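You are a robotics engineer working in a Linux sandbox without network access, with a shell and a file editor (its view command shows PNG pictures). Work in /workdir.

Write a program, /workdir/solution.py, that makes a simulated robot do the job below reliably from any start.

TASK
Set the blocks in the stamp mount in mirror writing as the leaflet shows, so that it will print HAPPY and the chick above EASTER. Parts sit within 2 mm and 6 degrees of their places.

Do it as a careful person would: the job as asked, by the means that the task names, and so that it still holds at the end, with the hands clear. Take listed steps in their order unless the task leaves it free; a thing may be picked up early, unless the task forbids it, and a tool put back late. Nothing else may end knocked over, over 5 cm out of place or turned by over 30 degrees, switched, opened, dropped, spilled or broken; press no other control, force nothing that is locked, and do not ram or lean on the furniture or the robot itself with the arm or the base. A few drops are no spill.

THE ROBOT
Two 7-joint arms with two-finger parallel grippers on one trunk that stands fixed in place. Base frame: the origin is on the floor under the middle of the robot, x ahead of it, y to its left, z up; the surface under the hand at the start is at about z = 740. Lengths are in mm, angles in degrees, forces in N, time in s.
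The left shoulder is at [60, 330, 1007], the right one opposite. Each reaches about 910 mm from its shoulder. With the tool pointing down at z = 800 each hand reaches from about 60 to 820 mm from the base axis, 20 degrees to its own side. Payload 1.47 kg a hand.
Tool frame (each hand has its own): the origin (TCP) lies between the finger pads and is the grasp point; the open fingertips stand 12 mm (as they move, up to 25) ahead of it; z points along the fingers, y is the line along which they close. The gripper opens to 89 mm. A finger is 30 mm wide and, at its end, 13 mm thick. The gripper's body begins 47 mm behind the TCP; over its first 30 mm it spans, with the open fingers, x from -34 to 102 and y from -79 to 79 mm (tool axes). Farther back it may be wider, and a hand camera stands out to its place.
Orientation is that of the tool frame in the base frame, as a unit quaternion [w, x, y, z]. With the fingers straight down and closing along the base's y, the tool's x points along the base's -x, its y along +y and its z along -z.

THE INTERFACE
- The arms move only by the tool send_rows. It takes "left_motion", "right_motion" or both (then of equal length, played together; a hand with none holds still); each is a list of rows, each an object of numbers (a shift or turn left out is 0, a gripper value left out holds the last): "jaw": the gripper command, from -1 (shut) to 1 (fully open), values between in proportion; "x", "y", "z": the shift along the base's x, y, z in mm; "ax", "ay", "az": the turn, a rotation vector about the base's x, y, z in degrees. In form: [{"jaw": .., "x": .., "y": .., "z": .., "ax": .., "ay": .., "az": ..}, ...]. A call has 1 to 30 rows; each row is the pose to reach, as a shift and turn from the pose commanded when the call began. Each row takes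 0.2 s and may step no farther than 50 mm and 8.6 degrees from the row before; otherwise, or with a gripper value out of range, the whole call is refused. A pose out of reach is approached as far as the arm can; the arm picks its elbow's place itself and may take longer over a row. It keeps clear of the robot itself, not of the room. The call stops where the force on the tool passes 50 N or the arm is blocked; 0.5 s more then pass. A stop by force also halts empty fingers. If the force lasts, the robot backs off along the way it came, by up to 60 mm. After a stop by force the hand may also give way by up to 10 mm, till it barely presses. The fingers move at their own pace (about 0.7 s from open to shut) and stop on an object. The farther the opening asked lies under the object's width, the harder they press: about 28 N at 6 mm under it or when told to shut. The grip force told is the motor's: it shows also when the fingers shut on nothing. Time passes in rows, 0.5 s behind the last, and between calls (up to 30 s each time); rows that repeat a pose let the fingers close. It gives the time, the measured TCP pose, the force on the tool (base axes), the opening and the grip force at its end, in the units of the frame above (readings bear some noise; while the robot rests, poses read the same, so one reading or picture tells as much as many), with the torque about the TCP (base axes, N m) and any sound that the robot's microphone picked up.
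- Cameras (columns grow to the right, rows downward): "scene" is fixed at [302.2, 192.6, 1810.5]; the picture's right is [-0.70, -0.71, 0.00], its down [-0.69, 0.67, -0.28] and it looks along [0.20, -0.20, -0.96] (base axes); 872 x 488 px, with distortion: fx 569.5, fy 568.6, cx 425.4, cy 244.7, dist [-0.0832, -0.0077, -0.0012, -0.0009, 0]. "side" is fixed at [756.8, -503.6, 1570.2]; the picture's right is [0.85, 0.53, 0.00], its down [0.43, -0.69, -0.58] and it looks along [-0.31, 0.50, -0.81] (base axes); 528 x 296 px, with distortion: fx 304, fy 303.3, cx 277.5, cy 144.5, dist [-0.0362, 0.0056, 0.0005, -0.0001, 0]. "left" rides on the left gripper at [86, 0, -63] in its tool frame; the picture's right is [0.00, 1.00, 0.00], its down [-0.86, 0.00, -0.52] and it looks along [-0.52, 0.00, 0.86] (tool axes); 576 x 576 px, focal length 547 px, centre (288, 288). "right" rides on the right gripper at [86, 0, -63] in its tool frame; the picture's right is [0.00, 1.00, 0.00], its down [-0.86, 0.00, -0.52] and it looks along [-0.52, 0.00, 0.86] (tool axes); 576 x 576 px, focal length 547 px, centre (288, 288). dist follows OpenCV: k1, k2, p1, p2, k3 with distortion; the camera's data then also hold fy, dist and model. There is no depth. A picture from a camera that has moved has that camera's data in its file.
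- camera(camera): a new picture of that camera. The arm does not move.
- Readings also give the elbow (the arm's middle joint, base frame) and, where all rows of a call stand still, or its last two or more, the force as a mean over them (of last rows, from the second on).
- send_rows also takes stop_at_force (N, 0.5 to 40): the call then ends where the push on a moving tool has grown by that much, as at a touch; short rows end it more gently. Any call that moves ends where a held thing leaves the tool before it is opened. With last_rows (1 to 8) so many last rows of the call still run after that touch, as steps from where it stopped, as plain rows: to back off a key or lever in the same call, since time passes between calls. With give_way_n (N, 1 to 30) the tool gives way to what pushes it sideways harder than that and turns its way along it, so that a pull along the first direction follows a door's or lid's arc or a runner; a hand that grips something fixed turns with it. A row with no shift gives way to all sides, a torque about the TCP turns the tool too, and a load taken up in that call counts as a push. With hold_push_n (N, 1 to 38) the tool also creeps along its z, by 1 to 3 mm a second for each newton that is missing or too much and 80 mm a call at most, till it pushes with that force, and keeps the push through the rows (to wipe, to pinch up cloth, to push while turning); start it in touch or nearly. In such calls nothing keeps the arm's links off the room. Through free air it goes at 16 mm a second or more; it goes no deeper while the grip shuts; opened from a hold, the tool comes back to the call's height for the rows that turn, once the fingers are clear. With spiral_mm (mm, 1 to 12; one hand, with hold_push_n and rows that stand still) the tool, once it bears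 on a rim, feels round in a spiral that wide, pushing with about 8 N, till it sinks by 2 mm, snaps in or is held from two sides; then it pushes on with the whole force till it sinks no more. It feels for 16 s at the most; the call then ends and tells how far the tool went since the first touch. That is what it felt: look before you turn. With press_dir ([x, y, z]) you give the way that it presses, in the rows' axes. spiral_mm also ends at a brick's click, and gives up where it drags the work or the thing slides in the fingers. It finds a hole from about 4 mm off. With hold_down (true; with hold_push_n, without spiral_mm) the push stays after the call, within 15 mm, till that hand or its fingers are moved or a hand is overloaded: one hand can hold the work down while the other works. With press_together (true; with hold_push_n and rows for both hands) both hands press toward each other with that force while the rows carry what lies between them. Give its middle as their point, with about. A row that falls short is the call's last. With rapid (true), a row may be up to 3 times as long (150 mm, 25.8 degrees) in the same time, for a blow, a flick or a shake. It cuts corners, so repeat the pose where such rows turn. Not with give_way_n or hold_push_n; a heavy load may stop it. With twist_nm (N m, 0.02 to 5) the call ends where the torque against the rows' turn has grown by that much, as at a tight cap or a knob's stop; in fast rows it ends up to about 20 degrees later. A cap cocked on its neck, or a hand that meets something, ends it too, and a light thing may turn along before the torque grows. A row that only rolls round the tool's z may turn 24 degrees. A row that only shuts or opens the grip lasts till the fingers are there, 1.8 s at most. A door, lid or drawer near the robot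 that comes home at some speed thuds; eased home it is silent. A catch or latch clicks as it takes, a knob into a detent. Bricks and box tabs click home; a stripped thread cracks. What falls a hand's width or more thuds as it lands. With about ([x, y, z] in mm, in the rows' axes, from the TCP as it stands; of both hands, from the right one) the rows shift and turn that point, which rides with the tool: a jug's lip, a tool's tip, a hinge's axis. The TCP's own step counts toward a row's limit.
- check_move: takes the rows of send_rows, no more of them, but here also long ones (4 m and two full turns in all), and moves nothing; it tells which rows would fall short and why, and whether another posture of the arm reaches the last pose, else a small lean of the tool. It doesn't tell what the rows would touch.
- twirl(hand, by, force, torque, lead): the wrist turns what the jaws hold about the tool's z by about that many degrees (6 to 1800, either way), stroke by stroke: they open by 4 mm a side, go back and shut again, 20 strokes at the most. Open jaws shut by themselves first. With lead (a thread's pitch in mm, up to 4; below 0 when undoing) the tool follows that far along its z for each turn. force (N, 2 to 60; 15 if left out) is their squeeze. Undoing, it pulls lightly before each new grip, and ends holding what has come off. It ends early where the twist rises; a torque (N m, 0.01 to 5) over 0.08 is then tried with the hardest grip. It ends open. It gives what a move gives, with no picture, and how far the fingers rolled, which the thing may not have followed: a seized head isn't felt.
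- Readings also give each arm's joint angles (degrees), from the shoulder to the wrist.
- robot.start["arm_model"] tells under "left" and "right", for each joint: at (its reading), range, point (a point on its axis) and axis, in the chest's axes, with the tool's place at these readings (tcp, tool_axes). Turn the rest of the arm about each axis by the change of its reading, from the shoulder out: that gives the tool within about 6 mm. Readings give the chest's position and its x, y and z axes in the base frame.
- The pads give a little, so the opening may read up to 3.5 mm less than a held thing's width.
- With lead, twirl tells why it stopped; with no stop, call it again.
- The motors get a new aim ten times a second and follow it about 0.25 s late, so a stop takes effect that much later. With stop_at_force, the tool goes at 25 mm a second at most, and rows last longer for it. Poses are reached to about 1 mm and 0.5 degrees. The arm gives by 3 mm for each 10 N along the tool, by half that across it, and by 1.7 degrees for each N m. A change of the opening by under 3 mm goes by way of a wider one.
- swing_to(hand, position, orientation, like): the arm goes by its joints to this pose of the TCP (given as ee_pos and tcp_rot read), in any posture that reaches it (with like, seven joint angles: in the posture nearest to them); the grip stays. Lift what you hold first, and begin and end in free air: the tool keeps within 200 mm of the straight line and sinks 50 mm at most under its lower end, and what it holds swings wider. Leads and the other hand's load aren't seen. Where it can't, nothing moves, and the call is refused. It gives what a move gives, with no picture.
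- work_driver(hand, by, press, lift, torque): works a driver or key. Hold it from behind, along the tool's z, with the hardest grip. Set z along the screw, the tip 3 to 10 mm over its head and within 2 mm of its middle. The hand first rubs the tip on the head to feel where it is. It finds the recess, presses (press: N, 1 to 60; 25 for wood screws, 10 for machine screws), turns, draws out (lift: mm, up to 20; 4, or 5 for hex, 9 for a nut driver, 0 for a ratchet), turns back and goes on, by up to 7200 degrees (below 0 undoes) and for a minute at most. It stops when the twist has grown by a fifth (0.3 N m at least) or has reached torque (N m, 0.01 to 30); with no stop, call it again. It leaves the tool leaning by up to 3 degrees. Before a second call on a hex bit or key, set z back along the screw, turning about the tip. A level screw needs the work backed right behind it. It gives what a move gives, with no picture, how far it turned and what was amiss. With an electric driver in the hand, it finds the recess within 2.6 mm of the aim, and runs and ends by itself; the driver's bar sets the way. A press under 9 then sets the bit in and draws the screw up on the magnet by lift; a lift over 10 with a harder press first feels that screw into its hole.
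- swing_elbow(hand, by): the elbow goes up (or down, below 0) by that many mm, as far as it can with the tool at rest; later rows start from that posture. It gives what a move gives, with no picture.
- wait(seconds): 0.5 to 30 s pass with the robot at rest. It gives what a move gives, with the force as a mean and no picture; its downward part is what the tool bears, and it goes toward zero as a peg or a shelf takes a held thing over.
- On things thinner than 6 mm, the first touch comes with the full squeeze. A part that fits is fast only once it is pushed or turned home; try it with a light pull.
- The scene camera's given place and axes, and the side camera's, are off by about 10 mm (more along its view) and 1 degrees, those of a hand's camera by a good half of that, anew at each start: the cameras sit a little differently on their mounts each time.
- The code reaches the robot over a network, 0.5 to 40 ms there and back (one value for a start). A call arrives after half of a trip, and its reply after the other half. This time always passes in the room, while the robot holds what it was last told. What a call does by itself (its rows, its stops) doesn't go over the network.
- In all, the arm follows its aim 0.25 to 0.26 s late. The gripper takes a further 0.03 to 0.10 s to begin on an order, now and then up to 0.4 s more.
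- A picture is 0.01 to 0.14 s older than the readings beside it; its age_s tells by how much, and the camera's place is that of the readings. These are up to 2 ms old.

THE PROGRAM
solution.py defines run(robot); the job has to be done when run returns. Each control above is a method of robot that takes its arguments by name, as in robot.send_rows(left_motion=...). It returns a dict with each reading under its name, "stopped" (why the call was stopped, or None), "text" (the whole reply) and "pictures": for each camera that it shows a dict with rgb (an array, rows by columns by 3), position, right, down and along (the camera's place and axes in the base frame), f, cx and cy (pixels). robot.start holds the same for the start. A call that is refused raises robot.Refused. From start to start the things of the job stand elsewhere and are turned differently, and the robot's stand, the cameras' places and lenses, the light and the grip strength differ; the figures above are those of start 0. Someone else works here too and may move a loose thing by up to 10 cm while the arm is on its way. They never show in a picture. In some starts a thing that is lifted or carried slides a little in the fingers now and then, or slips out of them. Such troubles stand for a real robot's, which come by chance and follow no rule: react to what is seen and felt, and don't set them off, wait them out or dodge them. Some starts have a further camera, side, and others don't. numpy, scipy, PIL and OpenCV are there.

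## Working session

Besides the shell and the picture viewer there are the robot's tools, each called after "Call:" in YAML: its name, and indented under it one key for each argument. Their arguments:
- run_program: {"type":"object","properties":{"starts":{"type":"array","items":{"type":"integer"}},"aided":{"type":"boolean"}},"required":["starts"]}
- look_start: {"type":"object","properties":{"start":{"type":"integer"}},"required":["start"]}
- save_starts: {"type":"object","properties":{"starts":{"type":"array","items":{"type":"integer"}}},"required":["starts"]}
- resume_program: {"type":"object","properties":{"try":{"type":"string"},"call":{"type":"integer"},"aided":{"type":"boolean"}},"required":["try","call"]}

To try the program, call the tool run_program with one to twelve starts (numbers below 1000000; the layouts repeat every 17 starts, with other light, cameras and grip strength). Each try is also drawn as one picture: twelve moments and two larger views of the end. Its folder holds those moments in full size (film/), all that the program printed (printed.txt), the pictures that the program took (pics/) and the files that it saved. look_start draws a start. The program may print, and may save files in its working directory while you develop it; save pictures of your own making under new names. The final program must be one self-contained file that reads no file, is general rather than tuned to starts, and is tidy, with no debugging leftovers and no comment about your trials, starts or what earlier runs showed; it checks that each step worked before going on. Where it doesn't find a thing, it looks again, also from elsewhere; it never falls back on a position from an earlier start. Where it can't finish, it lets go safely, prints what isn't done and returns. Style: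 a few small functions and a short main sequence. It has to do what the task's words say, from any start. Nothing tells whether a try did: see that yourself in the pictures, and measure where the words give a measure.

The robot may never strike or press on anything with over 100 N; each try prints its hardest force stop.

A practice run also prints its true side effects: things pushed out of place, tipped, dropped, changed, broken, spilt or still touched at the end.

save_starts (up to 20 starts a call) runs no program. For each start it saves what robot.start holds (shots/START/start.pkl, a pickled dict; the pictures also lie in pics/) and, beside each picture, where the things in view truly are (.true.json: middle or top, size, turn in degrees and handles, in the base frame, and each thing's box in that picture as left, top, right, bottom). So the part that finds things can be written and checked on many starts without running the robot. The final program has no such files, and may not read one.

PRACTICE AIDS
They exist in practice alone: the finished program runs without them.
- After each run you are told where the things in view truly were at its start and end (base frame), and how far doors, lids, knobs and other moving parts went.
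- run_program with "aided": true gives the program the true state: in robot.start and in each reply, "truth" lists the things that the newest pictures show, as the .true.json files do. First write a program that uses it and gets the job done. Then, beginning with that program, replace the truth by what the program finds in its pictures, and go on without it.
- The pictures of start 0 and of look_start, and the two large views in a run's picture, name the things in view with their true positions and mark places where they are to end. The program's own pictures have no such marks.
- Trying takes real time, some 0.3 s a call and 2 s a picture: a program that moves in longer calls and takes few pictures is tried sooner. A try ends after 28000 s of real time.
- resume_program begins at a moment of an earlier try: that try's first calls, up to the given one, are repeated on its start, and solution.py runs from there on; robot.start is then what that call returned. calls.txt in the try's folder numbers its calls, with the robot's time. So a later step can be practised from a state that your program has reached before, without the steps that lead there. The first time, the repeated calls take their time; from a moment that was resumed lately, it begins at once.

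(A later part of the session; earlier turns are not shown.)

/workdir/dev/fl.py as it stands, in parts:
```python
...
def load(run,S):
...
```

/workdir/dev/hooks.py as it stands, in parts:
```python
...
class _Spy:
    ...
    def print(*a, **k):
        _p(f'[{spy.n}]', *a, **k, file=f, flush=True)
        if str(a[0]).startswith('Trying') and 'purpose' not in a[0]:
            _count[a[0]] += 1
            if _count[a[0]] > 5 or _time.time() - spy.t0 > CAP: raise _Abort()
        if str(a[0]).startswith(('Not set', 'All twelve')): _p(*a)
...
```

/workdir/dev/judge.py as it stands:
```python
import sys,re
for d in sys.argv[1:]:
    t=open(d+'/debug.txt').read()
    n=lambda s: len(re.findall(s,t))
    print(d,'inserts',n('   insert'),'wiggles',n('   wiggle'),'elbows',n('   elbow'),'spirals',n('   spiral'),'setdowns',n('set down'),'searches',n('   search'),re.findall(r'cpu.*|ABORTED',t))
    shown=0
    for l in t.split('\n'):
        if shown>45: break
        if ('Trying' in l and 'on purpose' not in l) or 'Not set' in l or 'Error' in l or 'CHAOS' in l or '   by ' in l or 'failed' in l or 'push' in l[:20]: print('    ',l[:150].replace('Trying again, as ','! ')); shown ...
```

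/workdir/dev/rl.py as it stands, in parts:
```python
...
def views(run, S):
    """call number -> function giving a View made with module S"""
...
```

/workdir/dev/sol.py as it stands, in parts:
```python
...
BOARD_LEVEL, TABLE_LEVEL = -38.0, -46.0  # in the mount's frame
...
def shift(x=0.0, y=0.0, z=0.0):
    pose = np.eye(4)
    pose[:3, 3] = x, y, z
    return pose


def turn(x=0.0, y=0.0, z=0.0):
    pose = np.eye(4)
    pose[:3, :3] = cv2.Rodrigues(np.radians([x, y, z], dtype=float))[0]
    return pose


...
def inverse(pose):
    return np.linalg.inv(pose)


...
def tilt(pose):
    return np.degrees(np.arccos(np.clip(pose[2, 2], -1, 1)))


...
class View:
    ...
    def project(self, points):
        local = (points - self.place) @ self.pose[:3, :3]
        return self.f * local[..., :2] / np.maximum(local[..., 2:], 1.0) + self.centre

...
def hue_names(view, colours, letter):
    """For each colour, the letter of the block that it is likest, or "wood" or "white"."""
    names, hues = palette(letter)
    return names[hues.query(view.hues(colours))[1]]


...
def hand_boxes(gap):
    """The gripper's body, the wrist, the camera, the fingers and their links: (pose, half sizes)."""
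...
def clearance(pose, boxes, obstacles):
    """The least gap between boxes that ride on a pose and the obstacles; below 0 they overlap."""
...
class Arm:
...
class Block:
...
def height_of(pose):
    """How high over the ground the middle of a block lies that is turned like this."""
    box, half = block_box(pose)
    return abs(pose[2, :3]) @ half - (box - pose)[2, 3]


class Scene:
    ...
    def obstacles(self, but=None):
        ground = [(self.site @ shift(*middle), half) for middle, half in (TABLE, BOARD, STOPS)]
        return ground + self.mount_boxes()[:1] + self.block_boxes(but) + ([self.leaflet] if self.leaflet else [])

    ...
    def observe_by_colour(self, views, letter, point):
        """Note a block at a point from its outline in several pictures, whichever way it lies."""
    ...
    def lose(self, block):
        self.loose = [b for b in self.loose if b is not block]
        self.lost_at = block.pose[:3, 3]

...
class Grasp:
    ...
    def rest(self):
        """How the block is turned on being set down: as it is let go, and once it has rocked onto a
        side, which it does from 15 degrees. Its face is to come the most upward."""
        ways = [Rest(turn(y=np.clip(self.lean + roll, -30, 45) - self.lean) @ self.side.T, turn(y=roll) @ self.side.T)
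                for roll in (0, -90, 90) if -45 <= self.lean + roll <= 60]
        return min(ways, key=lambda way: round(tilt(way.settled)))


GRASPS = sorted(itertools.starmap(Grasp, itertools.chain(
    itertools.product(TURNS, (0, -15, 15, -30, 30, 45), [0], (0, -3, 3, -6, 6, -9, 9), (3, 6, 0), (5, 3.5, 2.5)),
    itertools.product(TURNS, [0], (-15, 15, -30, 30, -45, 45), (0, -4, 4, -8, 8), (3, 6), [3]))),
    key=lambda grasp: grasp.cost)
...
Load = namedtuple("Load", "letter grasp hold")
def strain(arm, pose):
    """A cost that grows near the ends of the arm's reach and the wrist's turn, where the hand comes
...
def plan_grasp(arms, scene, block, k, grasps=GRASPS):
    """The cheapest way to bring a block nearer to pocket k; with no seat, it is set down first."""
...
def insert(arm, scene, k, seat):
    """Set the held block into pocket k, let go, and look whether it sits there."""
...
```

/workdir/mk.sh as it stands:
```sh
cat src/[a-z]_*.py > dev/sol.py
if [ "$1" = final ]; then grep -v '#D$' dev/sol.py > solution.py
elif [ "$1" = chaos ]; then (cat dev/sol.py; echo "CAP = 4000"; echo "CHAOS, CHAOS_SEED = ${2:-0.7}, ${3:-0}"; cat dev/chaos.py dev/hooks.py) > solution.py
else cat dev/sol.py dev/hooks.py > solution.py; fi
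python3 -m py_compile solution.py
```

Call:
run_program:
  starts: [26,23,28,20]
  aided: true

```text
start 26: the program ran to its end; ended at 1079 s after 746 calls; force stops 0; side effects: stamp block3 on the floor; picture: runs/022_start26/film.png
truly, at the start (base frame, mm): letter block middle [406.0, -118.0, 764.0], turned 94.0 degrees; letter block middle [406.0, 154.0, 764.0], turned -149.0 degrees; letter block middle [639.0, -189.0, 764.0], turned 154.0 degrees; letter block middle [370.0, 81.0, 764.0], turned 32.0 degrees; letter block middle [545.0, -347.0, 764.0], turned 155.0 degrees; chick picture block middle [591.0, -32.0, 764.0], turned 69.0 degrees; letter block middle [640.0, -149.0, 764.0], turned 89.0 degrees; letter block middle [502.0, 104.0, 764.0], turned 48.0 degrees; letter block middle [485.0, -318.0, 764.0], turned -112.0 degrees; letter block middle [671.0, 124.0, 764.0], turned 0.0 degrees; letter block middle [463.0, -367.0, 764.0], turned 113.0 degrees; letter block middle [403.0, 278.0, 764.0], turned -179.0 degrees; stamp mount middle [500.0, -25.0, 767.0], turned -90.0 degrees; stamp parts board middle [530.0, -25.0, 748.0], turned -90.0 degrees; stamp leaflet middle [816.0, -140.0, 873.0], turned -90.0 degrees
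truly, at the end (base frame, mm): letter block middle [527.0, -92.0, 789.0], turned 89.0 degrees; letter block middle [527.0, -65.0, 789.0], turned -90.0 degrees; letter block middle [527.0, -38.0, 789.0], turned -91.0 degrees; letter block middle [272.0, -247.0, 10.0], turned 44.0 degrees; letter block middle [527.0, 15.0, 789.0], turned -90.0 degrees; chick picture block middle [586.0, -177.0, 758.0], turned -88.0 degrees; letter block middle [376.0, -95.0, 761.0], turned -88.0 degrees; letter block middle [502.0, 104.0, 764.0], turned 48.0 degrees; letter block middle [485.0, -318.0, 764.0], turned -112.0 degrees; letter block middle [671.0, 124.0, 764.0], turned 0.0 degrees; letter block middle [477.0, -92.0, 793.0], turned -90.0 degrees; letter block middle [403.0, 278.0, 764.0], turned -179.0 degrees; blue t-shirt middle [461.0, -738.0, 763.0]
Not set: P (pocket 4), chick (pocket 6), E (pocket 7), A (pocket 8), S (pocket 9), T (pocket 10), E (pocket 11), R (pocket 12)
ABORTED

start 23: the program ran to its end; ended at 1133 s after 767 calls; force stops 0; side effects: none; picture: runs/022_start23/film.png
truly, at the start (base frame, mm): letter block middle [536.0, -151.0, 764.0], turned 37.0 degrees; letter block middle [534.0, 263.0, 764.0], turned 91.0 degrees; letter block middle [532.0, -247.0, 764.0], turned -134.0 degrees; letter block middle [242.0, 110.0, 756.0], turned 168.0 degrees; letter block middle [383.0, -200.0, 764.0], turned -62.0 degrees; chick picture block middle [349.0, 77.0, 764.0], turned 23.0 degrees; letter block middle [564.0, -29.0, 764.0], turned -92.0 degrees; letter block middle [274.0, 57.0, 764.0], turned -138.0 degrees; letter block middle [244.0, -78.0, 759.0], turned 106.0 degrees; letter block middle [543.0, 43.0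, 764.0], turned 4.0 degrees; letter block middle [592.0, -170.0, 764.0], turned -1.0 degrees; letter block middle [276.0, -178.0, 764.0], turned -175.0 degrees; stamp mount middle [400.0, -75.0, 767.0], turned -90.0 degrees; stamp parts board middle [430.0, -75.0, 748.0], turned -90.0 degrees; stamp leaflet middle [744.0, -116.0, 873.0], turned -93.0 degrees
truly, at the end (base frame, mm): letter block middle [428.0, -142.0, 789.0], turned 90.0 degrees; letter block middle [428.0, -115.0, 789.0], turned -90.0 degrees; letter block middle [428.0, -61.0, 789.0], turned -91.0 degrees; letter block middle [428.0, -89.0, 789.0], turned -90.0 degrees; letter block middle [428.0, -34.0, 789.0], turned -90.0 degrees; chick picture block middle [427.0, -7.0, 789.0], turned -90.0 degrees; letter block middle [375.0, -142.0, 789.0], turned -90.0 degrees; letter block middle [375.0, -116.0, 789.0], turned -90.0 degrees; letter block middle [376.0, -89.0, 789.0], turned -90.0 degrees; letter block middle [375.0, -62.0, 789.0], turned -90.0 degrees; letter block middle [376.0, -35.0, 789.0], turned -90.0 degrees; letter block middle [376.0, -8.0, 789.0], turned -90.0 degrees; blue t-shirt middle [361.0, -788.0, 763.0]; stamp mount middle [401.0, -75.0, 767.0], turned -90.0 degrees
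All twelve blocks are set.

start 28: the program ran to its end; ended at 1012 s after 685 calls; force stops 0; side effects: none; picture: runs/022_start28/film.png
truly, at the start (base frame, mm): letter block middle [721.0, -300.0, 764.0], turned -11.0 degrees; letter block middle [428.0, 283.0, 764.0], turned 102.0 degrees; letter block middle [432.0, 1.0, 764.0], turned -54.0 degrees; letter block middle [621.0, 287.0, 764.0], turned 151.0 degrees; letter block middle [463.0, -127.0, 764.0], turned 169.0 degrees; chick picture block middle [705.0, 303.0, 764.0], turned 37.0 degrees; letter block middle [601.0, -297.0, 764.0], turned -4.0 degrees; letter block middle [603.0, 142.0, 764.0], turned 160.0 degrees; letter block middle [572.0, -232.0, 764.0], turned -99.0 degrees; letter block middle [494.0, 152.0, 764.0], turned 84.0 degrees; letter block middle [433.0, -285.0, 764.0], turned -27.0 degrees; letter block middle [418.0, 104.0, 764.0], turned 113.0 degrees; stamp mount middle [550.0, -25.0, 767.0], turned -90.0 degrees; stamp parts board middle [580.0, -25.0, 748.0], turned -90.0 degrees
truly, at the end (base frame, mm): letter block middle [577.0, -93.0, 789.0], turned -90.0 degrees; letter block middle [577.0, -65.0, 789.0], turned -89.0 degrees; letter block middle [577.0, -39.0, 789.0], turned -90.0 degrees; letter block middle [578.0, -12.0, 789.0], turned -90.0 degrees; letter block middle [524.0, -63.0, 798.0], turned -110.0 degrees; chick picture block middle [577.0, 42.0, 789.0], turned -90.0 degrees; letter block middle [524.0, -282.0, 761.0], turned 9.0 degrees; letter block middle [545.0, -22.0, 802.0], turned -114.0 degrees; letter block middle [577.0, -233.0, 764.0], turned -98.0 degrees; letter block middle [453.0, -29.0, 761.0], turned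 118.0 degrees; letter block middle [525.0, -92.0, 789.0], turned -90.0 degrees; letter block middle [525.0, 43.0, 789.0], turned -90.0 degrees; blue t-shirt middle [511.0, -738.0, 763.0]
Not set: Y (pocket 5), A (pocket 8), S (pocket 9), T (pocket 10), E (pocket 11)

start 20: the program ran to its end; ended at 676 s after 486 calls; force stops 0; side effects: none; picture: runs/022_start20/film.png
truly, at the start (base frame, mm): letter block middle [572.0, 137.0, 764.0], turned -127.0 degrees; letter block middle [351.0, 300.0, 764.0], turned -171.0 degrees; letter block middle [454.0, -206.0, 764.0], turned -74.0 degrees; letter block middle [554.0, 360.0, 764.0], turned 73.0 degrees; letter block middle [264.0, 62.0, 764.0], turned 129.0 degrees; chick picture block middle [361.0, 397.0, 764.0], turned -1.0 degrees; letter block middle [379.0, -226.0, 764.0], turned -175.0 degrees; letter block middle [291.0, 241.0, 764.0], turned -44.0 degrees; letter block middle [261.0, -57.0, 764.0], turned -50.0 degrees; letter block middle [473.0, 410.0, 764.0], turned -105.0 degrees; letter block middle [249.0, -1.0, 760.0], turned -133.0 degrees; letter block middle [243.0, 353.0, 756.0], turned -180.0 degrees; stamp mount middle [400.0, 75.0, 767.0], turned -90.0 degrees; stamp parts board middle [430.0, 75.0, 748.0], turned -90.0 degrees; stamp leaflet middle [767.0, 120.0, 873.0], turned -93.0 degrees
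truly, at the end (base frame, mm): letter block middle [427.0, 8.0, 789.0], turned -90.0 degrees; letter block middle [427.0, 35.0, 789.0], turned -90.0 degrees; letter block middle [428.0, 89.0, 789.0], turned -90.0 degrees; letter block middle [427.0, 61.0, 789.0], turned -90.0 degrees; letter block middle [428.0, 116.0, 789.0], turned -90.0 degrees; chick picture block middle [428.0, 142.0, 789.0], turned -90.0 degrees; letter block middle [376.0, 8.0, 789.0], turned -90.0 degrees; letter block middle [375.0, 35.0, 789.0], turned -90.0 degrees; letter block middle [376.0, 62.0, 789.0], turned -90.0 degrees; letter block middle [376.0, 89.0, 789.0], turned -91.0 degrees; letter block middle [289.0, 161.0, 761.0], turned -44.0 degrees; letter block middle [243.0, 353.0, 756.0], turned -180.0 degrees; blue t-shirt middle [360.0, -638.0, 763.0]; checked napkin middle [565.0, -601.0, 755.0]; stamp mount middle [400.0, 75.0, 767.0], turned -90.0 degrees
Not set: E (pocket 11), R (pocket 12)
ABORTED
```

```bash
cd /workdir && sh mk.sh final && python3 dev/judge.py runs/022_start20 runs/022_start28 runs/022_start26 runs/022_start23 | cut -c1-170
```

```text
runs/022_start20 inserts 10 wiggles 3 elbows 3 spirals 0 setdowns 2 searches 20 ['ABORTED', 'cpu 42 real 962']
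     [99] CHAOS A [352.7 152.  860.4] ([291.0, 214.0, 761.0], -163.0, 90)
     [124]    by colour A [295.12 212.05 757.67] 0.88 (array([291.73, 213.32, 761.13]), 90)
     [155] CHAOS P [498.5 228.8 859.6] ([527.0, 288.0, 764.0], 33.0, 0)
     [216] CHAOS Y [394.7 107.9 861.1] ([379.0, 100.0, 802.0], -136.0, 0)
     [254] CHAOS chick [419.3 164.8 857.9] ([412.0, 201.0, 764.0], -74.0, 0)
     [271] ! chick is not held as it should be.
     [355] CHAOS A [330.1 155.4 859.4] ([318.0, 177.0, 764.0], -169.0, 0)
     [442] CHAOS E [361.9 107.1 860.2] ([289.0, 161.0, 761.0], -43.0, 90)
     [467]    by colour E [281.09 156.06 757.66] 0.76 (array([288.67, 160.76, 761.57]), 92)
     [477] ! there is no room to set E down.
     [477] ! there is no room to set E down.
     [477] ! there is no room to set E down.
     [477] ! there is no room to set E down.
     [477] ! there is no room to set E down.
     [477] ! there is no room to set E down.
     [486] Not set: E (pocket 11), R (pocket 12)
runs/022_start28 inserts 7 wiggles 1 elbows 9 spirals 0 setdowns 3 searches 97 ['cpu 65 real 1298']
     [125] CHAOS P [591.4  67.2 858.5] ([593.0, 97.0, 764.0], -145.0, 0)
     [177] CHAOS P [585.3  20.  860.1] ([603.0, 147.0, 764.0], 163.0, 0)
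     [228]    by colour P [640.59 140.1  757.16] 0.81 (array([645.82, 137.69, 761.77]), 89)
     [267]    by colour P [591.43 245.02 757.22] 0.81 (array([591.47, 246.01, 761.45]), 90)
     [321] CHAOS Y [530.2 -43.2 860.2] ([531.0, -64.0, 799.0], -137.0, 65)
     [593] CHAOS E [525.2 -92.4 859.7] ([528.0, -67.0, 798.0], -139.0, 58)
     [628] CHAOS A [531.5 -48.9 860.2] ([524.0, -63.0, 798.0], -110.0, 65)
     [639] ! S slipped out of the fingers.
     [654] CHAOS T [523.7   0.7 859.8] ([545.0, -22.0, 802.0], -114.0, 0)
     [685] Not set: Y (pocket 5), A (pocket 8), S (pocket 9), T (pocket 10), E (pocket 11)
runs/022_start26 inserts 4 wiggles 1 elbows 5 spirals 0 setdowns 8 searches 120 ['ABORTED', 'cpu 97 real 1466']
     [77] CHAOS H [502.9 -97.2 859.6] ([476.0, -83.0, 796.0], -87.0, 90)
     [103]    by colour H [476.37 -83.55 796.28] 0.8 (array([475.66, -82.88, 796.13]), 88)
     [176] CHAOS P [432.9  32.5 859.7] ([502.0, 104.0, 764.0], 48.0, 0)
     [626] CHAOS chick [533.7 -94.2 860.1] ([586.0, -177.0, 758.0], -31.0, 90)
     [637] CHAOS E [474.5 -92.6 859.4] ([473.0, -115.0, 802.0], -103.0, 0)
     [649] ! something lies on pocket 7.
     [668] ! something lies on pocket 7.
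     [685] ! something lies on pocket 7.
     [704] ! something lies on pocket 7.
     [722] ! something lies on pocket 7.
     [740] ! something lies on pocket 7.
     [746] Not set: P (pocket 4), chick (pocket 6), E (pocket 7), A (pocket 8), S (pocket 9), T (pocket 10), E (pocket 11), R (pocket 12)
runs/022_start23 inserts 12 wiggles 2 elbows 14 spirals 0 setdowns 6 searches 54 ['cpu 91 real 1540']
     [78] CHAOS H [ 426.9 -142.6  858.5] ([383.0, -200.0, 764.0], -62.0, 0)
     [142] CHAOS P [ 459.5 -129.7  860.4] ([487.0, -179.0, 764.0], -116.0, 0)
     [197] CHAOS P [ 443.7 -133.9  860.8] ([383.0, -200.0, 764.0], -62.0, 0)
     [258] CHAOS chick [390.9  32.6 861.5] ([383.0, 39.0, 764.0], 144.0, 0)
     [336] CHAOS A [ 375.3 -112.3  859.3] ([351.0, -72.0, 802.0], -101.0, 0)
     [375] CHAOS S [353.2 -85.2 859.7] ([312.0, -107.0, 761.0], -91.0, 90)
     [403]    by colour S [ 315.87 -105.74  757.95] 0.81 (array([ 312.91, -107.45,  761.4 ]), 89)
     [411] ! S is not between the fingers.
     [439]    by colour S [294.62 -27.31 761.73] 0.81 (array([294.16, -27.26, 761.71]), 89)
     [491] CHAOS T [425.8 -26.7 860. ] ([575.0, -21.0, 764.0], -128.0, 180)
     [546]    by colour T [574.84 -21.65 757.27] 0.87 (array([574.82, -20.73, 764.46]), 178)
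     [591]    by colour T [560.6  -48.45 761.73] 0.81 (array([560.54, -48.61, 761.14]), 91)
     [619] ! T slipped out of the fingers.
     [653] CHAOS E [376.1 -27.4 861.5] ([400.0, -49.0, 810.0], -88.0, 47)
     [680]    by colour E [401.31 -48.7  809.69] 0.76 (array([400.26, -48.81, 810.11]), 47)
     [728] ! R is not where it was.
```

```bash
cd /workdir && sed -n '/\[442\] CHAOS/,$p' runs/022_start20/debug.txt | cut -c1-220 | head -24; echo; sed -n '/\[321\] CHAOS/,$p' runs/022_start28/debug.txt | grep -v "   search" | cut -c1-200 | head -70; echo; sed -n '/\[176\] CHAOS/,$p' runs/022_start26/debug.txt | grep -v "   search" | cut -c1-200 | head -90
```

```text
[442] CHAOS E [361.9 107.1 860.2] ([289.0, 161.0, 761.0], -43.0, 90)
[442] Trying again, as E was dropped on purpose.
[446]    search [361.9  107.1  777.77] 90 ['E']
[449]    search [361.9  107.1  777.77] 180 ['E']
[452]    search [361.9  107.1  777.77] 270 ['E']
[455]    search [361.9  107.1  777.77] 325 ['E']
[458]    search [361.9  107.1  777.77] 225 ['E']
[461]    search [361.9  107.1  777.77] 135 ['E']
[464]    search [361.9  107.1  777.77] 75 ['E']
[467]    search [361.9  107.1  777.77] 25 ['E']
[467]    spot E [281.09 156.06 757.66] 0.6
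[467]    by colour E [281.09 156.06 757.66] 0.76 (array([288.67, 160.76, 761.57]), 92)
[473]    body E 0.37
[473] E 10 left [288.67 160.76 761.27] -44 90 cost 18.5 5.6 direct False [-27.4 -12.9  38.7 149.7  36.3  64.6  32. ]
[476]    grip 21.1 [ 0.33 -0.5  -0.42]
[477] Trying again, as there is no room to set E down.
[477] Trying again, as there is no room to set E down.
[477] Trying again, as there is no room to set E down.
[477] Trying again, as there is no room to set E down.
[477] Trying again, as there is no room to set E down.
[477] Trying again, as there is no room to set E down.
[485]    elbow (array([-55.2, -42.9,  23.2, 147.8,  16.7,  73.6,  62.5]), [-18.7, 181.6, 1253.3], 670.8) [-48.9 -41.4  18.5 148.   13.   72.4  66.1] [-30.0, 200.5, 1258.2] 671.6 [1.71 2.07 0.46] None
[486] Not set: E (pocket 11), R (pocket 12)
ABORTED

[321] CHAOS Y [530.2 -43.2 860.2] ([531.0, -64.0, 799.0], -137.0, 65)
[321] Trying again, as Y was dropped on purpose.
[339]    elbow (array([ 25.4,  54.3,  40.6,  52.3, -41.5, 100.2, -27.6]), [278.6, -184.9, 1145.0], 492.5) [ 25.3  54.2  40.6  52.4 -41.4 100.1 -27.5] [281.7, -188.0, 1145.8] 494.0 [-0.5   0.37  0.45] 
[347]    spot Y [423.67  90.77 757.92] 0.19
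[347]    spot Y [423.67  90.77 757.92] 0.19
[401]    spot Y [529.03 -49.03 802.71] 0.2
[420]    elbow (array([ 37.7,  49.3,  12.5,  53.3, -21.2,  94.6, -35.2]), [253.5, -165.9, 1156.9], 615.2) [ 37.7  49.3  12.5  53.3 -21.2  94.6 -35.1] [253.5, -165.9, 1156.9] 616.0 [-0.48  0.31 -0.4 ] 
[428]    spot Y [529.03 -49.03 802.71] 0.17
[428]    spot Y [529.03 -49.03 802.71] 0.17
[480]    spot Y [529.03 -49.03 802.71] 0.2
[499]    elbow (array([ 37.4,  49.2,  12.7,  53.4, -21.2,  94.4, -35.2]), [258.6, -167.6, 1160.1], 730.1) [ 37.4  49.2  12.7  53.3 -21.2  94.5 -35.3] [257.0, -165.6, 1158.0] 730.9 [ 0.5  -0.57  0.29] 
[507]    spot Y [423.68  83.77 757.93] 0.18
[507]    spot Y [423.68  83.77 757.93] 0.18
[559]    spot Y [529.03 -49.03 802.71] 0.2
[563] chick 5 left [705.01 302.99 763.12] 37 0 cost 0.5 0.0 direct True [-3.5 40.8  8.2 77.2 -5.9 62.5 42.1]
[566]    grip 27.3 [-0.01 -0.69 -0.42]
[570]    free [-0.13 -0.1  28.46] [-0.53 -0.1   0.78] [ 0.27 -0.05 -0.17] 0.73
[570]    hold [ 0.54  0.03 27.68] slid [0.14 0.03 0.  ] [ 0.    0.   -0.32] 0.73 0.9
[570]    mount [ 0.08 -0.33  0.48] 0.99 [0.   0.   0.12]
[573]    free [ 0.19  0.09 28.05] [-0.34  0.06  0.37] [-0.22 -0.11 -0.01] 0.65
[573]    hold [ 0.54  0.05 27.68] slid [-0.    0.03  0.  ] [-0.   -0.    0.09] 0.65 0.9
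[573]    mount [ 0.21 -0.33  0.13] 0.96 [ 0.   -0.    0.04]
[575]    insert [-0.21 -0.12 -0.58] [  0.19   0.18 -14.68] tool [-0.21 -0.3 ]
[580]    mount [ 0.19 -0.47  0.18] 0.98 [-0.    0.    0.06]
[580]       seated chick 0.92 [ 0.14 -0.08 -0.03] 0.3 0.97
[586] E 6 right [ 601.11 -297.08  763.12] -4 0 cost 0.5 0.0 direct True [-12.1  21.1  17.  108.8  -7.5  51.1  12.2]
[589]    grip 26.6 [-0.11 -0.22 -0.02]
[593] CHAOS E [525.2 -92.4 859.7] ([528.0, -67.0, 798.0], -139.0, 58)
[593] Trying again, as E was dropped on purpose.
[596] E 6 right [ 433.19 -285.17  763.12] -26 0 cost 0.6 0.0 direct True [  1.6  -8.3   5.5 145.3   0.8  42.7  33.3]
[599]    grip 27.4 [0.61 0.07 1.48]
[603]    free [-1.01  0.27 30.16] [-0.56  0.27  0.57] [-0.55  0.41 -0.02] 0.86
[603]    hold [-0.59  0.12 29.58] slid [-0.14  0.12  0.  ] [0.   0.   0.32] 0.86 0.94
[603]    mount [-0.27  0.09  0.13] 0.97 [-0. -0. -0.]
[606]    free [-0.92  0.24 30.1 ] [-0.33  0.13  0.52] [-0.44  0.5  -0.23] 0.86
[606]    hold [-0.56  0.12 29.59] slid [0.02 0.   0.  ] [-0.    0.    0.06] 0.86 0.93
[606]    mount [-0.42  1.02 -0.23] 0.76 [-0.   -0.   -0.03]
[608]    insert [ 0.13 -0.74 -0.22] [  0.73  -0.34 -13.32] tool [ 0.36 -0.75]
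[609]    home [  0.83  -0.04 -13.62]
[614]    mount [-0.19  0.31 -0.02] 0.81 [-0.   -0.   -0.01]
[614]       seated E 0.96 [-0.07  0.27 -0.02] 0.4 0.98
[621] A 7 left [602.87 146.62 763.12] 163 0 cost 1.3 0.4 direct True [ -1.6  28.6  23.7  99.6 -13.6  54.8  10.6]
[624]    grip 27.0 [ 0.06  0.45 -0.32]
[628] CHAOS A [531.5 -48.9 860.2] ([524.0, -63.0, 798.0], -110.0, 65)
[628] Trying again, as A was dropped on purpose.
[634] S 8 right [ 572.34 -232.13  763.12] 82 0 cost 0.7 0.0 direct True [ -4.2  17.9  16.3 113.4  -6.5  49.7 -65.2]
[637]    grip 27.1 [ 0.76 -0.97  0.68]
[639] Trying again, as S slipped out of the fingers.
[646] T 9 left [494.08 151.85 763.12] 84 0 cost 0.8 0.0 direct True [ -0.5   9.1  23.3 125.9  -5.   46.  -69.9]
[649]    grip 27.2 [ 0.42  0.45 -0.22]
[654] CHAOS T [523.7   0.7 859.8] ([545.0, -22.0, 802.0], -114.0, 0)
[654] Trying again, as T was dropped on purpose.
[657] R 11 left [417.88 104.11 763.12] 113 0 cost 0.9 0.0 direct True [ 11.4   0.2  20.9 136.    0.   43.6 -34.9]
[660]    grip 26.8 [ 0.32  0.19 -0.32]
[664]    free [-0.61 -0.1  27.  ] [-0.63 -0.1  -0.78] [ 0.07  0.09 -0.09] 0.89
[664]    hold [-0.08 -0.08 26.43] slid [-0.1  -0.08 -1.35] [ 0.   -0.   -0.09] 0.89 0.89
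[664]    mount [0.17 0.11 0.32] 0.81 [ 0.   -0.    0.01]
[667]    free [-0.43 -0.05 26.92] [-0.35  0.03  0.49] [ 0.11  0.39 -0.12] 0.84
[667]    hold [-0.05 -0.06 26.44] slid [0.03 0.02 0.  ] [ 0.    0.   -0.02] 0.84 0.9
[667]    mount [0.13 0.34 0.29] 0.75 [-0.    0.   -0.03]
[669]    insert [0.42 0.18 0.33] [  0.02  -0.22 -14.97] tool [-0.22  0.04]
[674]    mount [0.06 0.24 0.36] 0.72 [ 0.   -0.   -0.06]
[674]       seated R 0.98 [-0.12 -0.2  -0.01] 0.3 0.98
[680]    mount [-0.04 -0.36  0.09] 0.86 [ 0.   -0.    0.05]
[680]       seated H 0.99 [-0.24 -0.49 -0.01] 0.1 0.98
[680]       seated A 0.85 [-0.11  0.12 -0.01] 0.4 0.98
[680]       seated P 0.97 [ 0.31 -0.39 -0.02] 0.2 0.98
[680]       seated P 0.94 [ 0.44 -0.31 -0.  ] 0.1 0.97
[680]       seated E 0.86 [ 0.    0.13 -0.01] 0.1 0.98
[683]    mount [-0.01 -0.04 -0.07] 0.84 [ 0.   -0.    0.04]

[176] CHAOS P [432.9  32.5 859.7] ([502.0, 104.0, 764.0], 48.0, 0)
[176] Trying again, as P was dropped on purpose.
[194]    elbow (array([ 34.6,  31.4,  23.8,  84.7, -23.7,  84.2, -29.1]), [205.5, 203.1, 1233.9], 277.3) [ 34.6  31.4  23.8  84.7 -23.6  84.2 -29. ] [205.5, 203.1, 1233.9] 278.1 [-0.06 -0.1   0.27] No
[202]    spot P [ 618.78 -174.81  756.87] 0.29
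[202]    spot P [ 618.78 -174.81  756.87] 0.29
[221]    elbow (array([ 26.1,  53. ,   3.7,  46.3, -15.7,  96.4, -38.5]), [296.3, -208.6, 1141.1], 319.0) [ 26.1  53.    3.7  46.3 -15.7  96.3 -38.4] [296.3, -208.6, 1141.1] 319.8 [-0.36 -0.02 -0.22] 
[229]    spot P [ 625.78 -181.8   756.84] 0.14
[281]    spot P [ 625.78 -181.8   756.84] 0.27
[307]    spot P [ 625.78 -181.8   756.84] 0.13
[326]    elbow (array([ 30.7,  32. ,  29. ,  85.2, -26.1,  84.4, -27.4]), [211.8, 207.3, 1230.5], 470.3) [ 39.7  30.1  16.7  85.4 -20.2  82.7 -31.2] [197.6, 195.6, 1236.2] 471.3 [ 0.16  0.41 -0.08] No
[334]    spot P [ 625.78 -181.8   756.84] 0.29
[334]    spot P [ 625.78 -181.8   756.84] 0.29
[360]    spot P [ 625.78 -181.8   756.84] 0.14
[412]    spot P [ 625.78 -181.8   756.84] 0.26
[438]    spot P [ 625.78 -181.8   756.84] 0.12
[457]    elbow (array([ 30.5,  32.6,  29.5,  84.5, -26.4,  85.2, -27.3]), [216.5, 209.6, 1228.7], 663.9) [ 40.   30.3  16.4  85.  -20.   83.  -31.2] [196.5, 194.7, 1237.3] 664.9 [-0.05 -0.46  0.36] No
[465]    spot P [ 625.78 -181.8   756.84] 0.29
[465]    spot P [ 625.78 -181.8   756.84] 0.29
[491]    spot P [ 625.78 -181.8   756.84] 0.11
[543]    spot P [ 625.78 -181.8   756.84] 0.25
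[549] P 2 right [ 638.71 -188.92  762.78] 153 0 cost 12.8 0.0 direct False [  0.3  31.6  16.4  93.4 -10.3  56.8 -43.9]
[552]    grip 21.1 [ 0.09  0.42 -0.31]
[553]    set down [ 630.81 -234.8   762.32] -149.98487984802898 0.0 179.8620015356137
[563] P 2 right [ 631.15 -234.61  762.78] 120 0 cost 1.1 0.4 direct True [13.7 27.8 -5.4 98.3  3.4 54.3 66.7]
[566]    grip 26.8 [0.25 0.62 0.22]
[570]    free [-3.22 -0.37 28.55] [-0.65 -0.37  0.23] [ 0.59  0.12 -0.05] 0.8
[570]    hold [-3.01 -0.3  28.32] slid [-0.44 -0.3   0.  ] [ 0.   -0.   -0.61] 0.8 0.84
[570]    mount [-0.4   0.17 -0.1 ] 0.97 [ 0.   -0.   -0.02]
[573]    free [-3.07 -0.26 28.4 ] [-0.06  0.04  0.08] [0.18 0.11 0.11] 0.71
[573]    hold [-3.01 -0.24 28.32] slid [-0.01  0.06  0.  ] [ 0.    0.   -0.09] 0.71 0.84
[573]    mount [-0.29  0.18  0.01] 0.98 [-0.    0.   -0.05]
[575]    insert [-0.1   0.16 -0.02] [ 0.7  -0.04 -3.22] tool [-0.02  0.72]
[576]    wiggle [  0.4   -0.34 -15.02] tool [-0.31  0.49] None [-2.6, 0.2, 3.7]
[581]    mount [-0.43  0.29 -0.07] 0.97 [-0.   -0.   -0.01]
[581]       seated P 0.99 [ 0.07 -0.2  -0.02] 0.8 0.98
[584] Y 4 right [ 545.17 -346.77  762.78] 154 0 cost 0.4 0.0 direct True [ -1.6  10.9  -0.5 122.6   0.4  46.4  23.2]
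[587]    grip 27.1 [ 0.13 -0.63 -0.08]
[591]    free [-0.8  -0.44 28.71] [-0.34 -0.44  0.69] [ 0.07  0.27 -0.05] 0.88
[591]    hold [-0.17 -0.39 28.02] slid [ 0.29 -0.39  0.  ] [ 0.   -0.   -0.13] 0.88 0.9
[591]    mount [-0.1  -0.32 -0.09] 0.95 [ 0.   -0.   -0.02]
[594]    free [-0.81 -0.45 28.73] [-0.65 -0.06  0.71] [0.02 0.32 0.09] 0.84
[594]    hold [-0.16 -0.37 28.02] slid [0.01 0.03 0.  ] [-0.   -0.    0.03] 0.84 0.9
[594]    mount [-0.03 -0.2   0.02] 0.98 [-0.    0.   -0.03]
[597]    insert [-0.13 -0.4   0.47] [ -0.03  -0.3  -14.73] tool [-0.34  0.  ]
[602]    mount [-0.08 -0.05 -0.05] 0.94 [ 0.    0.   -0.01]
[602]       seated Y 0.98 [-0.33 -0.43 -0.03] 0.2 0.98
[605] chick 5 right [591.05 -32.09 762.78] 69 0 cost 13.1 0.0 direct False [   3.1   37.6   34.1   89.1  -23.2   60.5 -116.1]
[608]    grip 21.3 [-0.05 -0.81 -0.11]
[609]    set down [ 540.8  -204.83  762.63] -29.98517283404203 0.0 179.74187589418335
[619] chick 5 right [ 541.6  -205.42  762.78] 60 0 cost 1.2 0.4 direct True [ 12.7  12.8   1.8 119.7  -0.6  47.9 134.7]
[622]    grip 27.4 [ 0.9  -0.19 -0.28]
[626] CHAOS chick [533.7 -94.2 860.1] ([586.0, -177.0, 758.0], -31.0, 90)
[626] Trying again, as chick was dropped on purpose.
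[629] E 6 right [ 463.16 -366.69  762.78] 113 0 cost 0.4 0.0 direct True [ -7.7  -3.3   2.3 139.9   0.4  43.3  61.7]
[632]    grip 27.0 [-0.26  0.49  0.72]
[637] CHAOS E [474.5 -92.6 859.4] ([473.0, -115.0, 802.0], -103.0, 0)
[637] Trying again, as E was dropped on purpose.
[640] E 6 right [ 639.82 -149.05  762.78] 89 0 cost 0.8 0.0 direct True [  6.1  33.2  14.2  90.3  -9.2  57.5 -66.8]
[643]    grip 27.0 [-0.22 -0.25 -0.58]
[648]    free [ 0.42 -0.32 28.2 ] [ 0.17 -0.32  0.68] [ 0.47  1.48 -0.24] 0.73
[648]    hold [ 0.55 -0.31 27.52] slid [ 0.3  -0.31  0.  ] [ 0.    0.   -0.49] 0.73 0.93
[648]    mount [0.53 0.58 0.07] 0.81 [-0.   -0.    0.07]
[649] Trying again, as something lies on pocket 7.
[650]    set down [ 480.8  -204.84  762.84] 90.01496814294242 0.0 179.64047509461693
[659] E 6 right [ 480.76 -205.24  762.78] -91 0 cost 0.7 0.0 direct True [ 27.4   3.4 -10.8 132.1   0.6  45.  106.5]
[662]    grip 27.2 [-0.26  0.04  0.82]
[667]    free [-0.85 -0.25 29.13] [-0.93 -0.25  0.21] [-0.82  0.79  0.65] 0.83
[667]    hold [-0.87 -0.43 28.92] slid [-0.95 -0.43 -0.  ] [0.   0.01 1.39] 0.83 0.91
[667]    mount [ 0.63 -0.07 -0.01] 0.93 [0.   0.   0.03]
[668] Trying again, as something lies on pocket 7.
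[668]    set down [ 480.8  -204.84  762.84] 90.01496814294242 0.0 179.89863333187333
[677] E 6 right [ 480.42 -206.16  762.78] -89 0 cost 0.7 0.0 direct True [ 25.5   3.3  -9.1 132.2   1.2  44.7 105.5]
[680]    grip 26.8 [-0.22 -0.54 -0.28]
[684]    free [-0.66 -0.21 28.6 ] [-0.17 -0.21  0.77] [-0.04  0.52  0.1 ] 0.72
[684]    hold [-0.06 -0.29 27.82] slid [ 0.43 -0.29  0.  ] [0.   0.   0.15] 0.72 0.93
[684]    mount [ 0.46  0.39 -0.02] 0.84 [-0.   -0.    0.06]
[685] Trying again, as something lies on pocket 7.
[686]    set down [ 480.8  -204.84  762.84] 90.01496814294242 0.0 179.85787621195868
[696] E 6 right [ 479.67 -204.72  762.78] -90 0 cost 0.7 0.0 direct True [ 23.9   3.5  -7.5 132.4   0.5  44.3 106.3]
[699]    grip 27.3 [ 0.13 -0.58  0.02]
[703]    free [-1.36 -0.27 29.11] [-0.86 -0.27  0.99] [ 0.17  0.39 -0.05] 0.71
[703]    hold [-0.51 -0.31 28.13] slid [-0.01 -0.31  0.  ] [-0.    0.   -0.31] 0.71 0.93
[703]    mount [ 0.54  0.08 -0.14] 0.82 [ 0.   -0.    0.09]
[704] Trying again, as something lies on pocket 7.
[705]    set down [ 480.8  -204.84  762.84] 90.01496814294242 0.0 179.6058624968519
[714] E 6 right [ 480.58 -204.22  762.78] -91 0 cost 0.7 0.0 direct True [ 22.6   3.2  -6.1 132.3   0.7  44.5 106.1]
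[717]    grip 26.9 [0.12 0.32 0.32]
[721]    free [-0.72 -0.24 29.14] [-0.92 -0.24  0.72] [-0.1   0.64  0.22] 0.77
[721]    hold [-0.2  -0.31 28.42] slid [-0.4  -0.31  0.  ] [-0.    0.    0.37] 0.77 0.93
[721]    mount [ 0.59  0.08 -0.23] 0.86 [0.   0.   0.07]
```

```bash
cd /workdir && python3 - <<'E'
import sys; sys.path.insert(0,'dev'); import rl
for r,a,b in (('runs/022_start28',322,380),('runs/022_start26',637,690),('runs/022_start26',170,205)):
    L,P=rl.load(r); print(r,[n for n in P if a<=n<=b and P[n][2]!='scene'])
E
```

```text
runs/022_start28 [325, 328, 331, 334, 337, 341, 344, 347, 352, 355, 358, 361, 365, 368, 371, 374, 379]
runs/022_start26 [640, 648, 659, 667, 677, 684]
runs/022_start26 [180, 183, 186, 189, 192, 196, 199, 202]
```

```bash
cd /workdir && cat > dev/t28.py <<'E'
import sys; sys.path.insert(0,'dev'); import sol as S, rl, numpy as np, cv2
L,P,get=rl.views('runs/022_start28',S)
col={'R':(20,70,140),'wood':(90,90,90),'white':(255,255,255),'T':(0,0,255),'A':(200,120,255),'E':(200,0,120),'H':(255,60,0),'P':(0,160,0),'S':(200,200,0),'Y':(0,150,255),'chick':(0,255,255)}
a=[];b=[]
for n in [325, 328, 331, 334, 337, 341, 344, 347]:
    v=get(n); q=v.project(np.array([531,-64,799.])); crop=cv2.getRectSubPix(v.rgb,(200,200),tuple(map(float,q))); nm=S.hue_names(v,crop,'Y'); o=np.zeros_like(crop)
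    for k,x in col.items(): o[nm==k]=x
    a.append(crop[...,::-1]); b.append(o)
cv2.imwrite('v/a.png',np.vstack([np.hstack(a),np.hstack(b)]).astype(np.uint8))
E
python3 dev/t28.py; grep "cast\|calibrated" runs/022_start28/debug.txt
```

```text
[53] calibrated right [-1.69  2.98 -7.91  0.05 -0.58  0.56  0.3 ] [550.94 -25.01 786.12] [-0.06  0.19  0.09] 0.18 7
[53] cast right [ 0.2  -0.28]
[53] calibrated left [-0.73  5.55  8.73  0.42 -0.49  0.26  0.18] [550.94 -25.01 786.12] [-0.06  0.19  0.09] 0.18 7
[53] cast left [ 0.18 -0.27]
```

View /workdir/v/a.png

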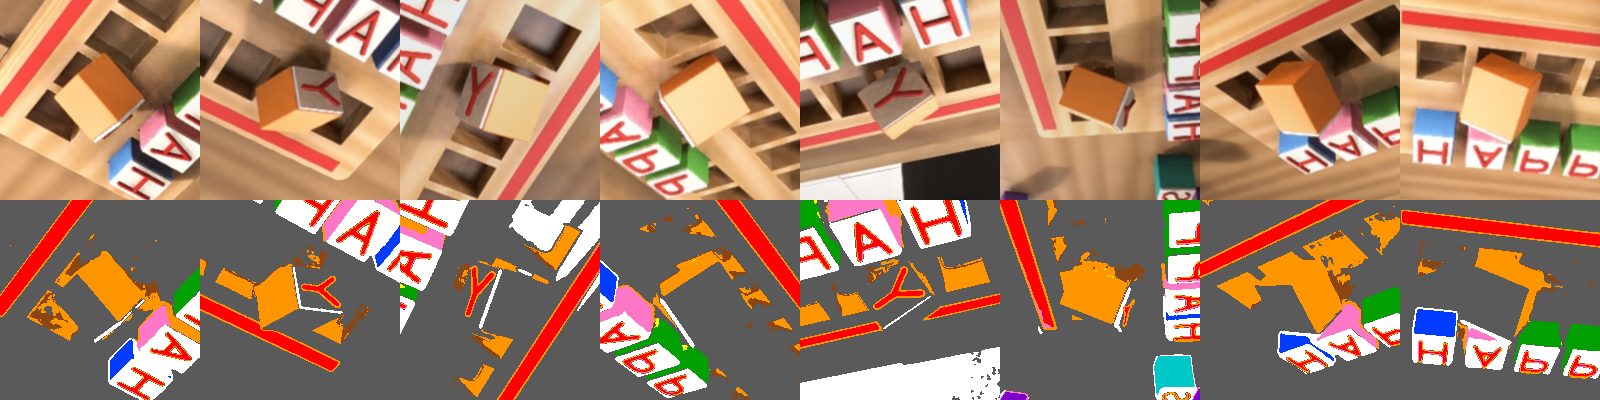

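```bash
cd /workdir && cat dev/t_white.py | head -30; cat > dev/t20.py <<'E'
import sys; sys.path.insert(0,'dev'); import sol as S, rl, numpy as np, pickle, types
from sol import *
np.set_printoptions(precision=2,suppress=True,linewidth=200)
run='runs/022_start20'
L,P,get=rl.views(run,S)
n,d,letter,point,count=pickle.load(open(run+'/states.pkl','rb'))[-1]
s=Scene(); s.site=s.mount=d['mount']; s.leaflet,s.filled=d['leaflet'],set(d['filled']); s.loose=[Block(*b) for b in d['loose']]; s.surveyed=True
vs=[get(m) for m in sorted(P) if m<=n and P[m][2]!='scene'][-8:]
s.observe_by_colour(vs,letter,point)
st=dict(L[471][3]); st['chest position']=[0,0,1007]
robot=types.SimpleNamespace(start=st); arms=[Arm(robot,'right'),Arm(robot,'left')]
b=[b for b in s.loose if b.letter=='E'][0]
plan=plan_grasp(arms,s,b,10); g=plan.grasp
print(plan.cost,plan.arm.side,'side',g.side[:3,:3],'lean',g.lean,'span',g.span,g.width,'cost',g.cost,'tool',g.tool,g.rest)
s.lose(b); arm=plan.arm; arm.load=Load('E',g,inverse(g.tool))
spot=s.site@shift(0,240,BOARD_LEVEL+height_of(g.rest.settled))
for yaw in range(0,360,30):
    pose=spot@turn(z=yaw)@g.rest.released@g.tool
    print(yaw,tilt(pose),strain(arm,pose),clearance(pose,hand_boxes(g.span+10),s.obstacles()))
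E
python3 dev/t20.py
```

```text
import sys; sys.path.insert(0,'dev'); import rl, numpy as np, sol, time, pickle, cv2, glob
from sol import *
np.set_printoptions(precision=2, suppress=True, linewidth=200)
for run in sys.argv[1:]:
    try: L,P,get=rl.views(run,sol)
    except Exception as e: print(run,e); continue
    ns=sorted(P); meds={'left':[], 'right':[]}; W=[]
    for n in ns[:60:2]:
        try: v=get(n)
        except KeyError: continue
        h=np.log((v.rgb[::4,::4,2]+4)/(v.rgb[::4,::4,0]+4)); m=np.median(h); meds[P[n][2]].append(m)
        for q in white_quads(v):
            sc,l,c=read_quad(v,q)
            if sc<0.85: continue
            warp = cv2.getPerspectiveTransform(FACE_CORNERS[:, :2].astype(np.float32), c)
            col = v.colours(cv2.perspectiveTransform(FACE_GRID[None, :, :2], warp)[0])
            pattern = PATTERNS[LETTERS.index(l)]
            ink, g = (np.median(col[part], axis=0) + 1 for part in (pattern < -0.04, pattern > 0.02))
            W.append((np.log(g[2]/g[0]), np.log(ink[0]/ink[1])-np.log(g[0]/g[1]), P[n][2]=='left'))
    W=np.array(W)
    for s in meds:
        w=W[W[:,2]==(s=='left')]
        if len(w) and meds[s]: print(run,s,'wood',np.percentile(meds[s],[0,25,50,75,100]),'white',np.percentile(w[:,0],[0,2,10,50,100]),'ink',np.percentile(w[:,1],[0,2,10,50]))
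   by colour E [281.09 156.06 757.66] 0.76 (array([288.62, 160.69, 761.46]), 92)
18.481458741138102 left side [[ 0.  1.  0.]
 [ 0.  0. -1.]
 [-1.  0.  0.]] lean -30 span 21.0 21.0 cost 5.55 tool [[  0.     1.     0.     0.  ]
 [  0.5    0.     0.87 -28.95]
 [  0.87   0.    -0.5    6.32]
 [  0.     0.     0.     1.  ]] Rest(released=array([[ 0.  , -0.97, -0.26,  0.  ],
       [ 1.  ,  0.  ,  0.  ,  0.  ],
       [ 0.  , -0.26,  0.97,  0.  ],
       [ 0.  ,  0.  ,  0.  ,  1.  ]]), settled=array([[ 0., -1., -0.,  0.],
       [ 1.,  0.,  0.,  0.],
       [ 0., -0.,  1.,  0.],
       [ 0.,  0.,  0.,  1.]]))
0 134.84800156569148 inf 0.37074637145168055
30 134.89426201607083 1.4669896930766073 0.3707463714518724
60 134.96883556548786 0.0 0.3707463714516379
90 135.05180552805822 0.0 0.3707463714516308
120 135.12092951420826 0.0 0.3707463714516095
150 135.15760941027207 6.384183559920383 0.37074637145153844
180 135.1519512267668 9.131149400529129 0.37074637145163436
210 135.10548233463706 5.298081610318915 0.37074637145180844
240 135.03073083678083 0.0 -3.743125325686279
270 134.9477913645535 0.0 0.3707463714517516
300 134.87887581800808 0.0 -3.7431253256863783
330 134.84237387335176 1.94629615968031 0.3707463714517161
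```

```bash
cd /workdir && cat > dev/t_rest.py <<'E'
import sys; sys.path.insert(0,'dev'); from sol import *
ground=[(shift(z=-50),np.array([900,900,50.]))]
rows={}
for g in GRASPS:
    if np.isinf(tilt(g.rest.settled)): continue
    pose=shift(z=height_of(g.rest.settled))@g.rest.released@g.tool
    c=clearance(pose,hand_boxes(g.span+10),ground)
    low=height_of(g.rest.released)-height_of(g.rest.settled)
    if c<0.8: rows.setdefault((round(c,1),round(low,1),g.lean,round(tilt(pose)),round(g.width),round(g.span)),[]).append(g.cost)
for k in sorted(rows): print(k,len(rows[k]),round(min(rows[k]),1))
print(len(GRASPS))
E
python3 dev/t_rest.py
```

```text
(np.float64(-6.1), np.float64(0.0), 45, 135, 27, 27) 6 7.4
(np.float64(-6.1), np.float64(3.9), -30, 135, 27, 27) 6 5.8
(np.float64(-6.0), np.float64(0.0), 45, 135, 30, 30) 12 7.4
(np.float64(-4.0), np.float64(0.0), 45, 135, 27, 27) 12 5.8
(np.float64(-4.0), np.float64(3.9), -30, 135, 27, 27) 12 4.4
(np.float64(-3.8), np.float64(0.0), 45, 135, 30, 30) 24 5.8
(np.float64(-3.3), np.float64(0.0), 45, 135, 21, 21) 6 7.4
(np.float64(-3.3), np.float64(3.8), -30, 135, 21, 21) 6 5.8
(np.float64(-3.0), np.float64(0.0), 45, 135, 30, 30) 12 7.4
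(np.float64(-1.9), np.float64(0.0), 45, 135, 27, 27) 18 5.4
(np.float64(-1.9), np.float64(3.9), -30, 135, 27, 27) 18 3.9
(np.float64(-1.8), np.float64(0.0), 45, 135, 21, 21) 6 7.4
(np.float64(-1.8), np.float64(3.0), -30, 135, 21, 21) 6 5.8
(np.float64(-1.7), np.float64(0.0), 45, 135, 30, 30) 36 5.4
(np.float64(-1.6), np.float64(0.0), 45, 135, 27, 27) 6 7.4
(np.float64(-1.6), np.float64(2.2), -30, 135, 27, 27) 6 5.8
(np.float64(-1.1), np.float64(0.0), -30, 150, 27, 27) 6 5.8
(np.float64(-1.1), np.float64(0.0), 30, 150, 27, 27) 12 5.8
(np.float64(-1.1), np.float64(0.0), 45, 135, 21, 21) 12 5.8
(np.float64(-1.1), np.float64(3.8), -30, 135, 21, 21) 12 4.4
(np.float64(-1.1), np.float64(3.9), 45, 150, 27, 27) 6 7.4
(np.float64(-0.9), np.float64(0.0), -30, 150, 30, 30) 12 5.8
(np.float64(-0.9), np.float64(0.0), 30, 150, 30, 30) 12 5.8
(np.float64(-0.8), np.float64(0.0), 45, 135, 30, 30) 24 5.8
(np.float64(0.3), np.float64(0.0), 45, 135, 27, 27) 18 5.0
(np.float64(0.3), np.float64(3.9), -30, 135, 27, 27) 18 3.4
(np.float64(0.4), np.float64(0.0), -30, 150, 27, 27) 6 5.4
(np.float64(0.4), np.float64(0.0), 30, 150, 27, 27) 12 5.4
(np.float64(0.4), np.float64(0.0), 45, 135, 21, 21) 12 5.8
(np.float64(0.4), np.float64(0.0), 45, 135, 30, 30) 36 5.0
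(np.float64(0.4), np.float64(3.0), -30, 135, 21, 21) 12 4.4
(np.float64(0.4), np.float64(3.9), 45, 150, 27, 27) 6 6.9
(np.float64(0.5), np.float64(0.0), 45, 135, 27, 27) 12 5.8
(np.float64(0.5), np.float64(2.2), -30, 135, 27, 27) 12 4.4
(np.float64(0.6), np.float64(0.0), -30, 150, 30, 30) 12 5.4
(np.float64(0.6), np.float64(0.0), 30, 150, 30, 30) 12 5.4
10512
```

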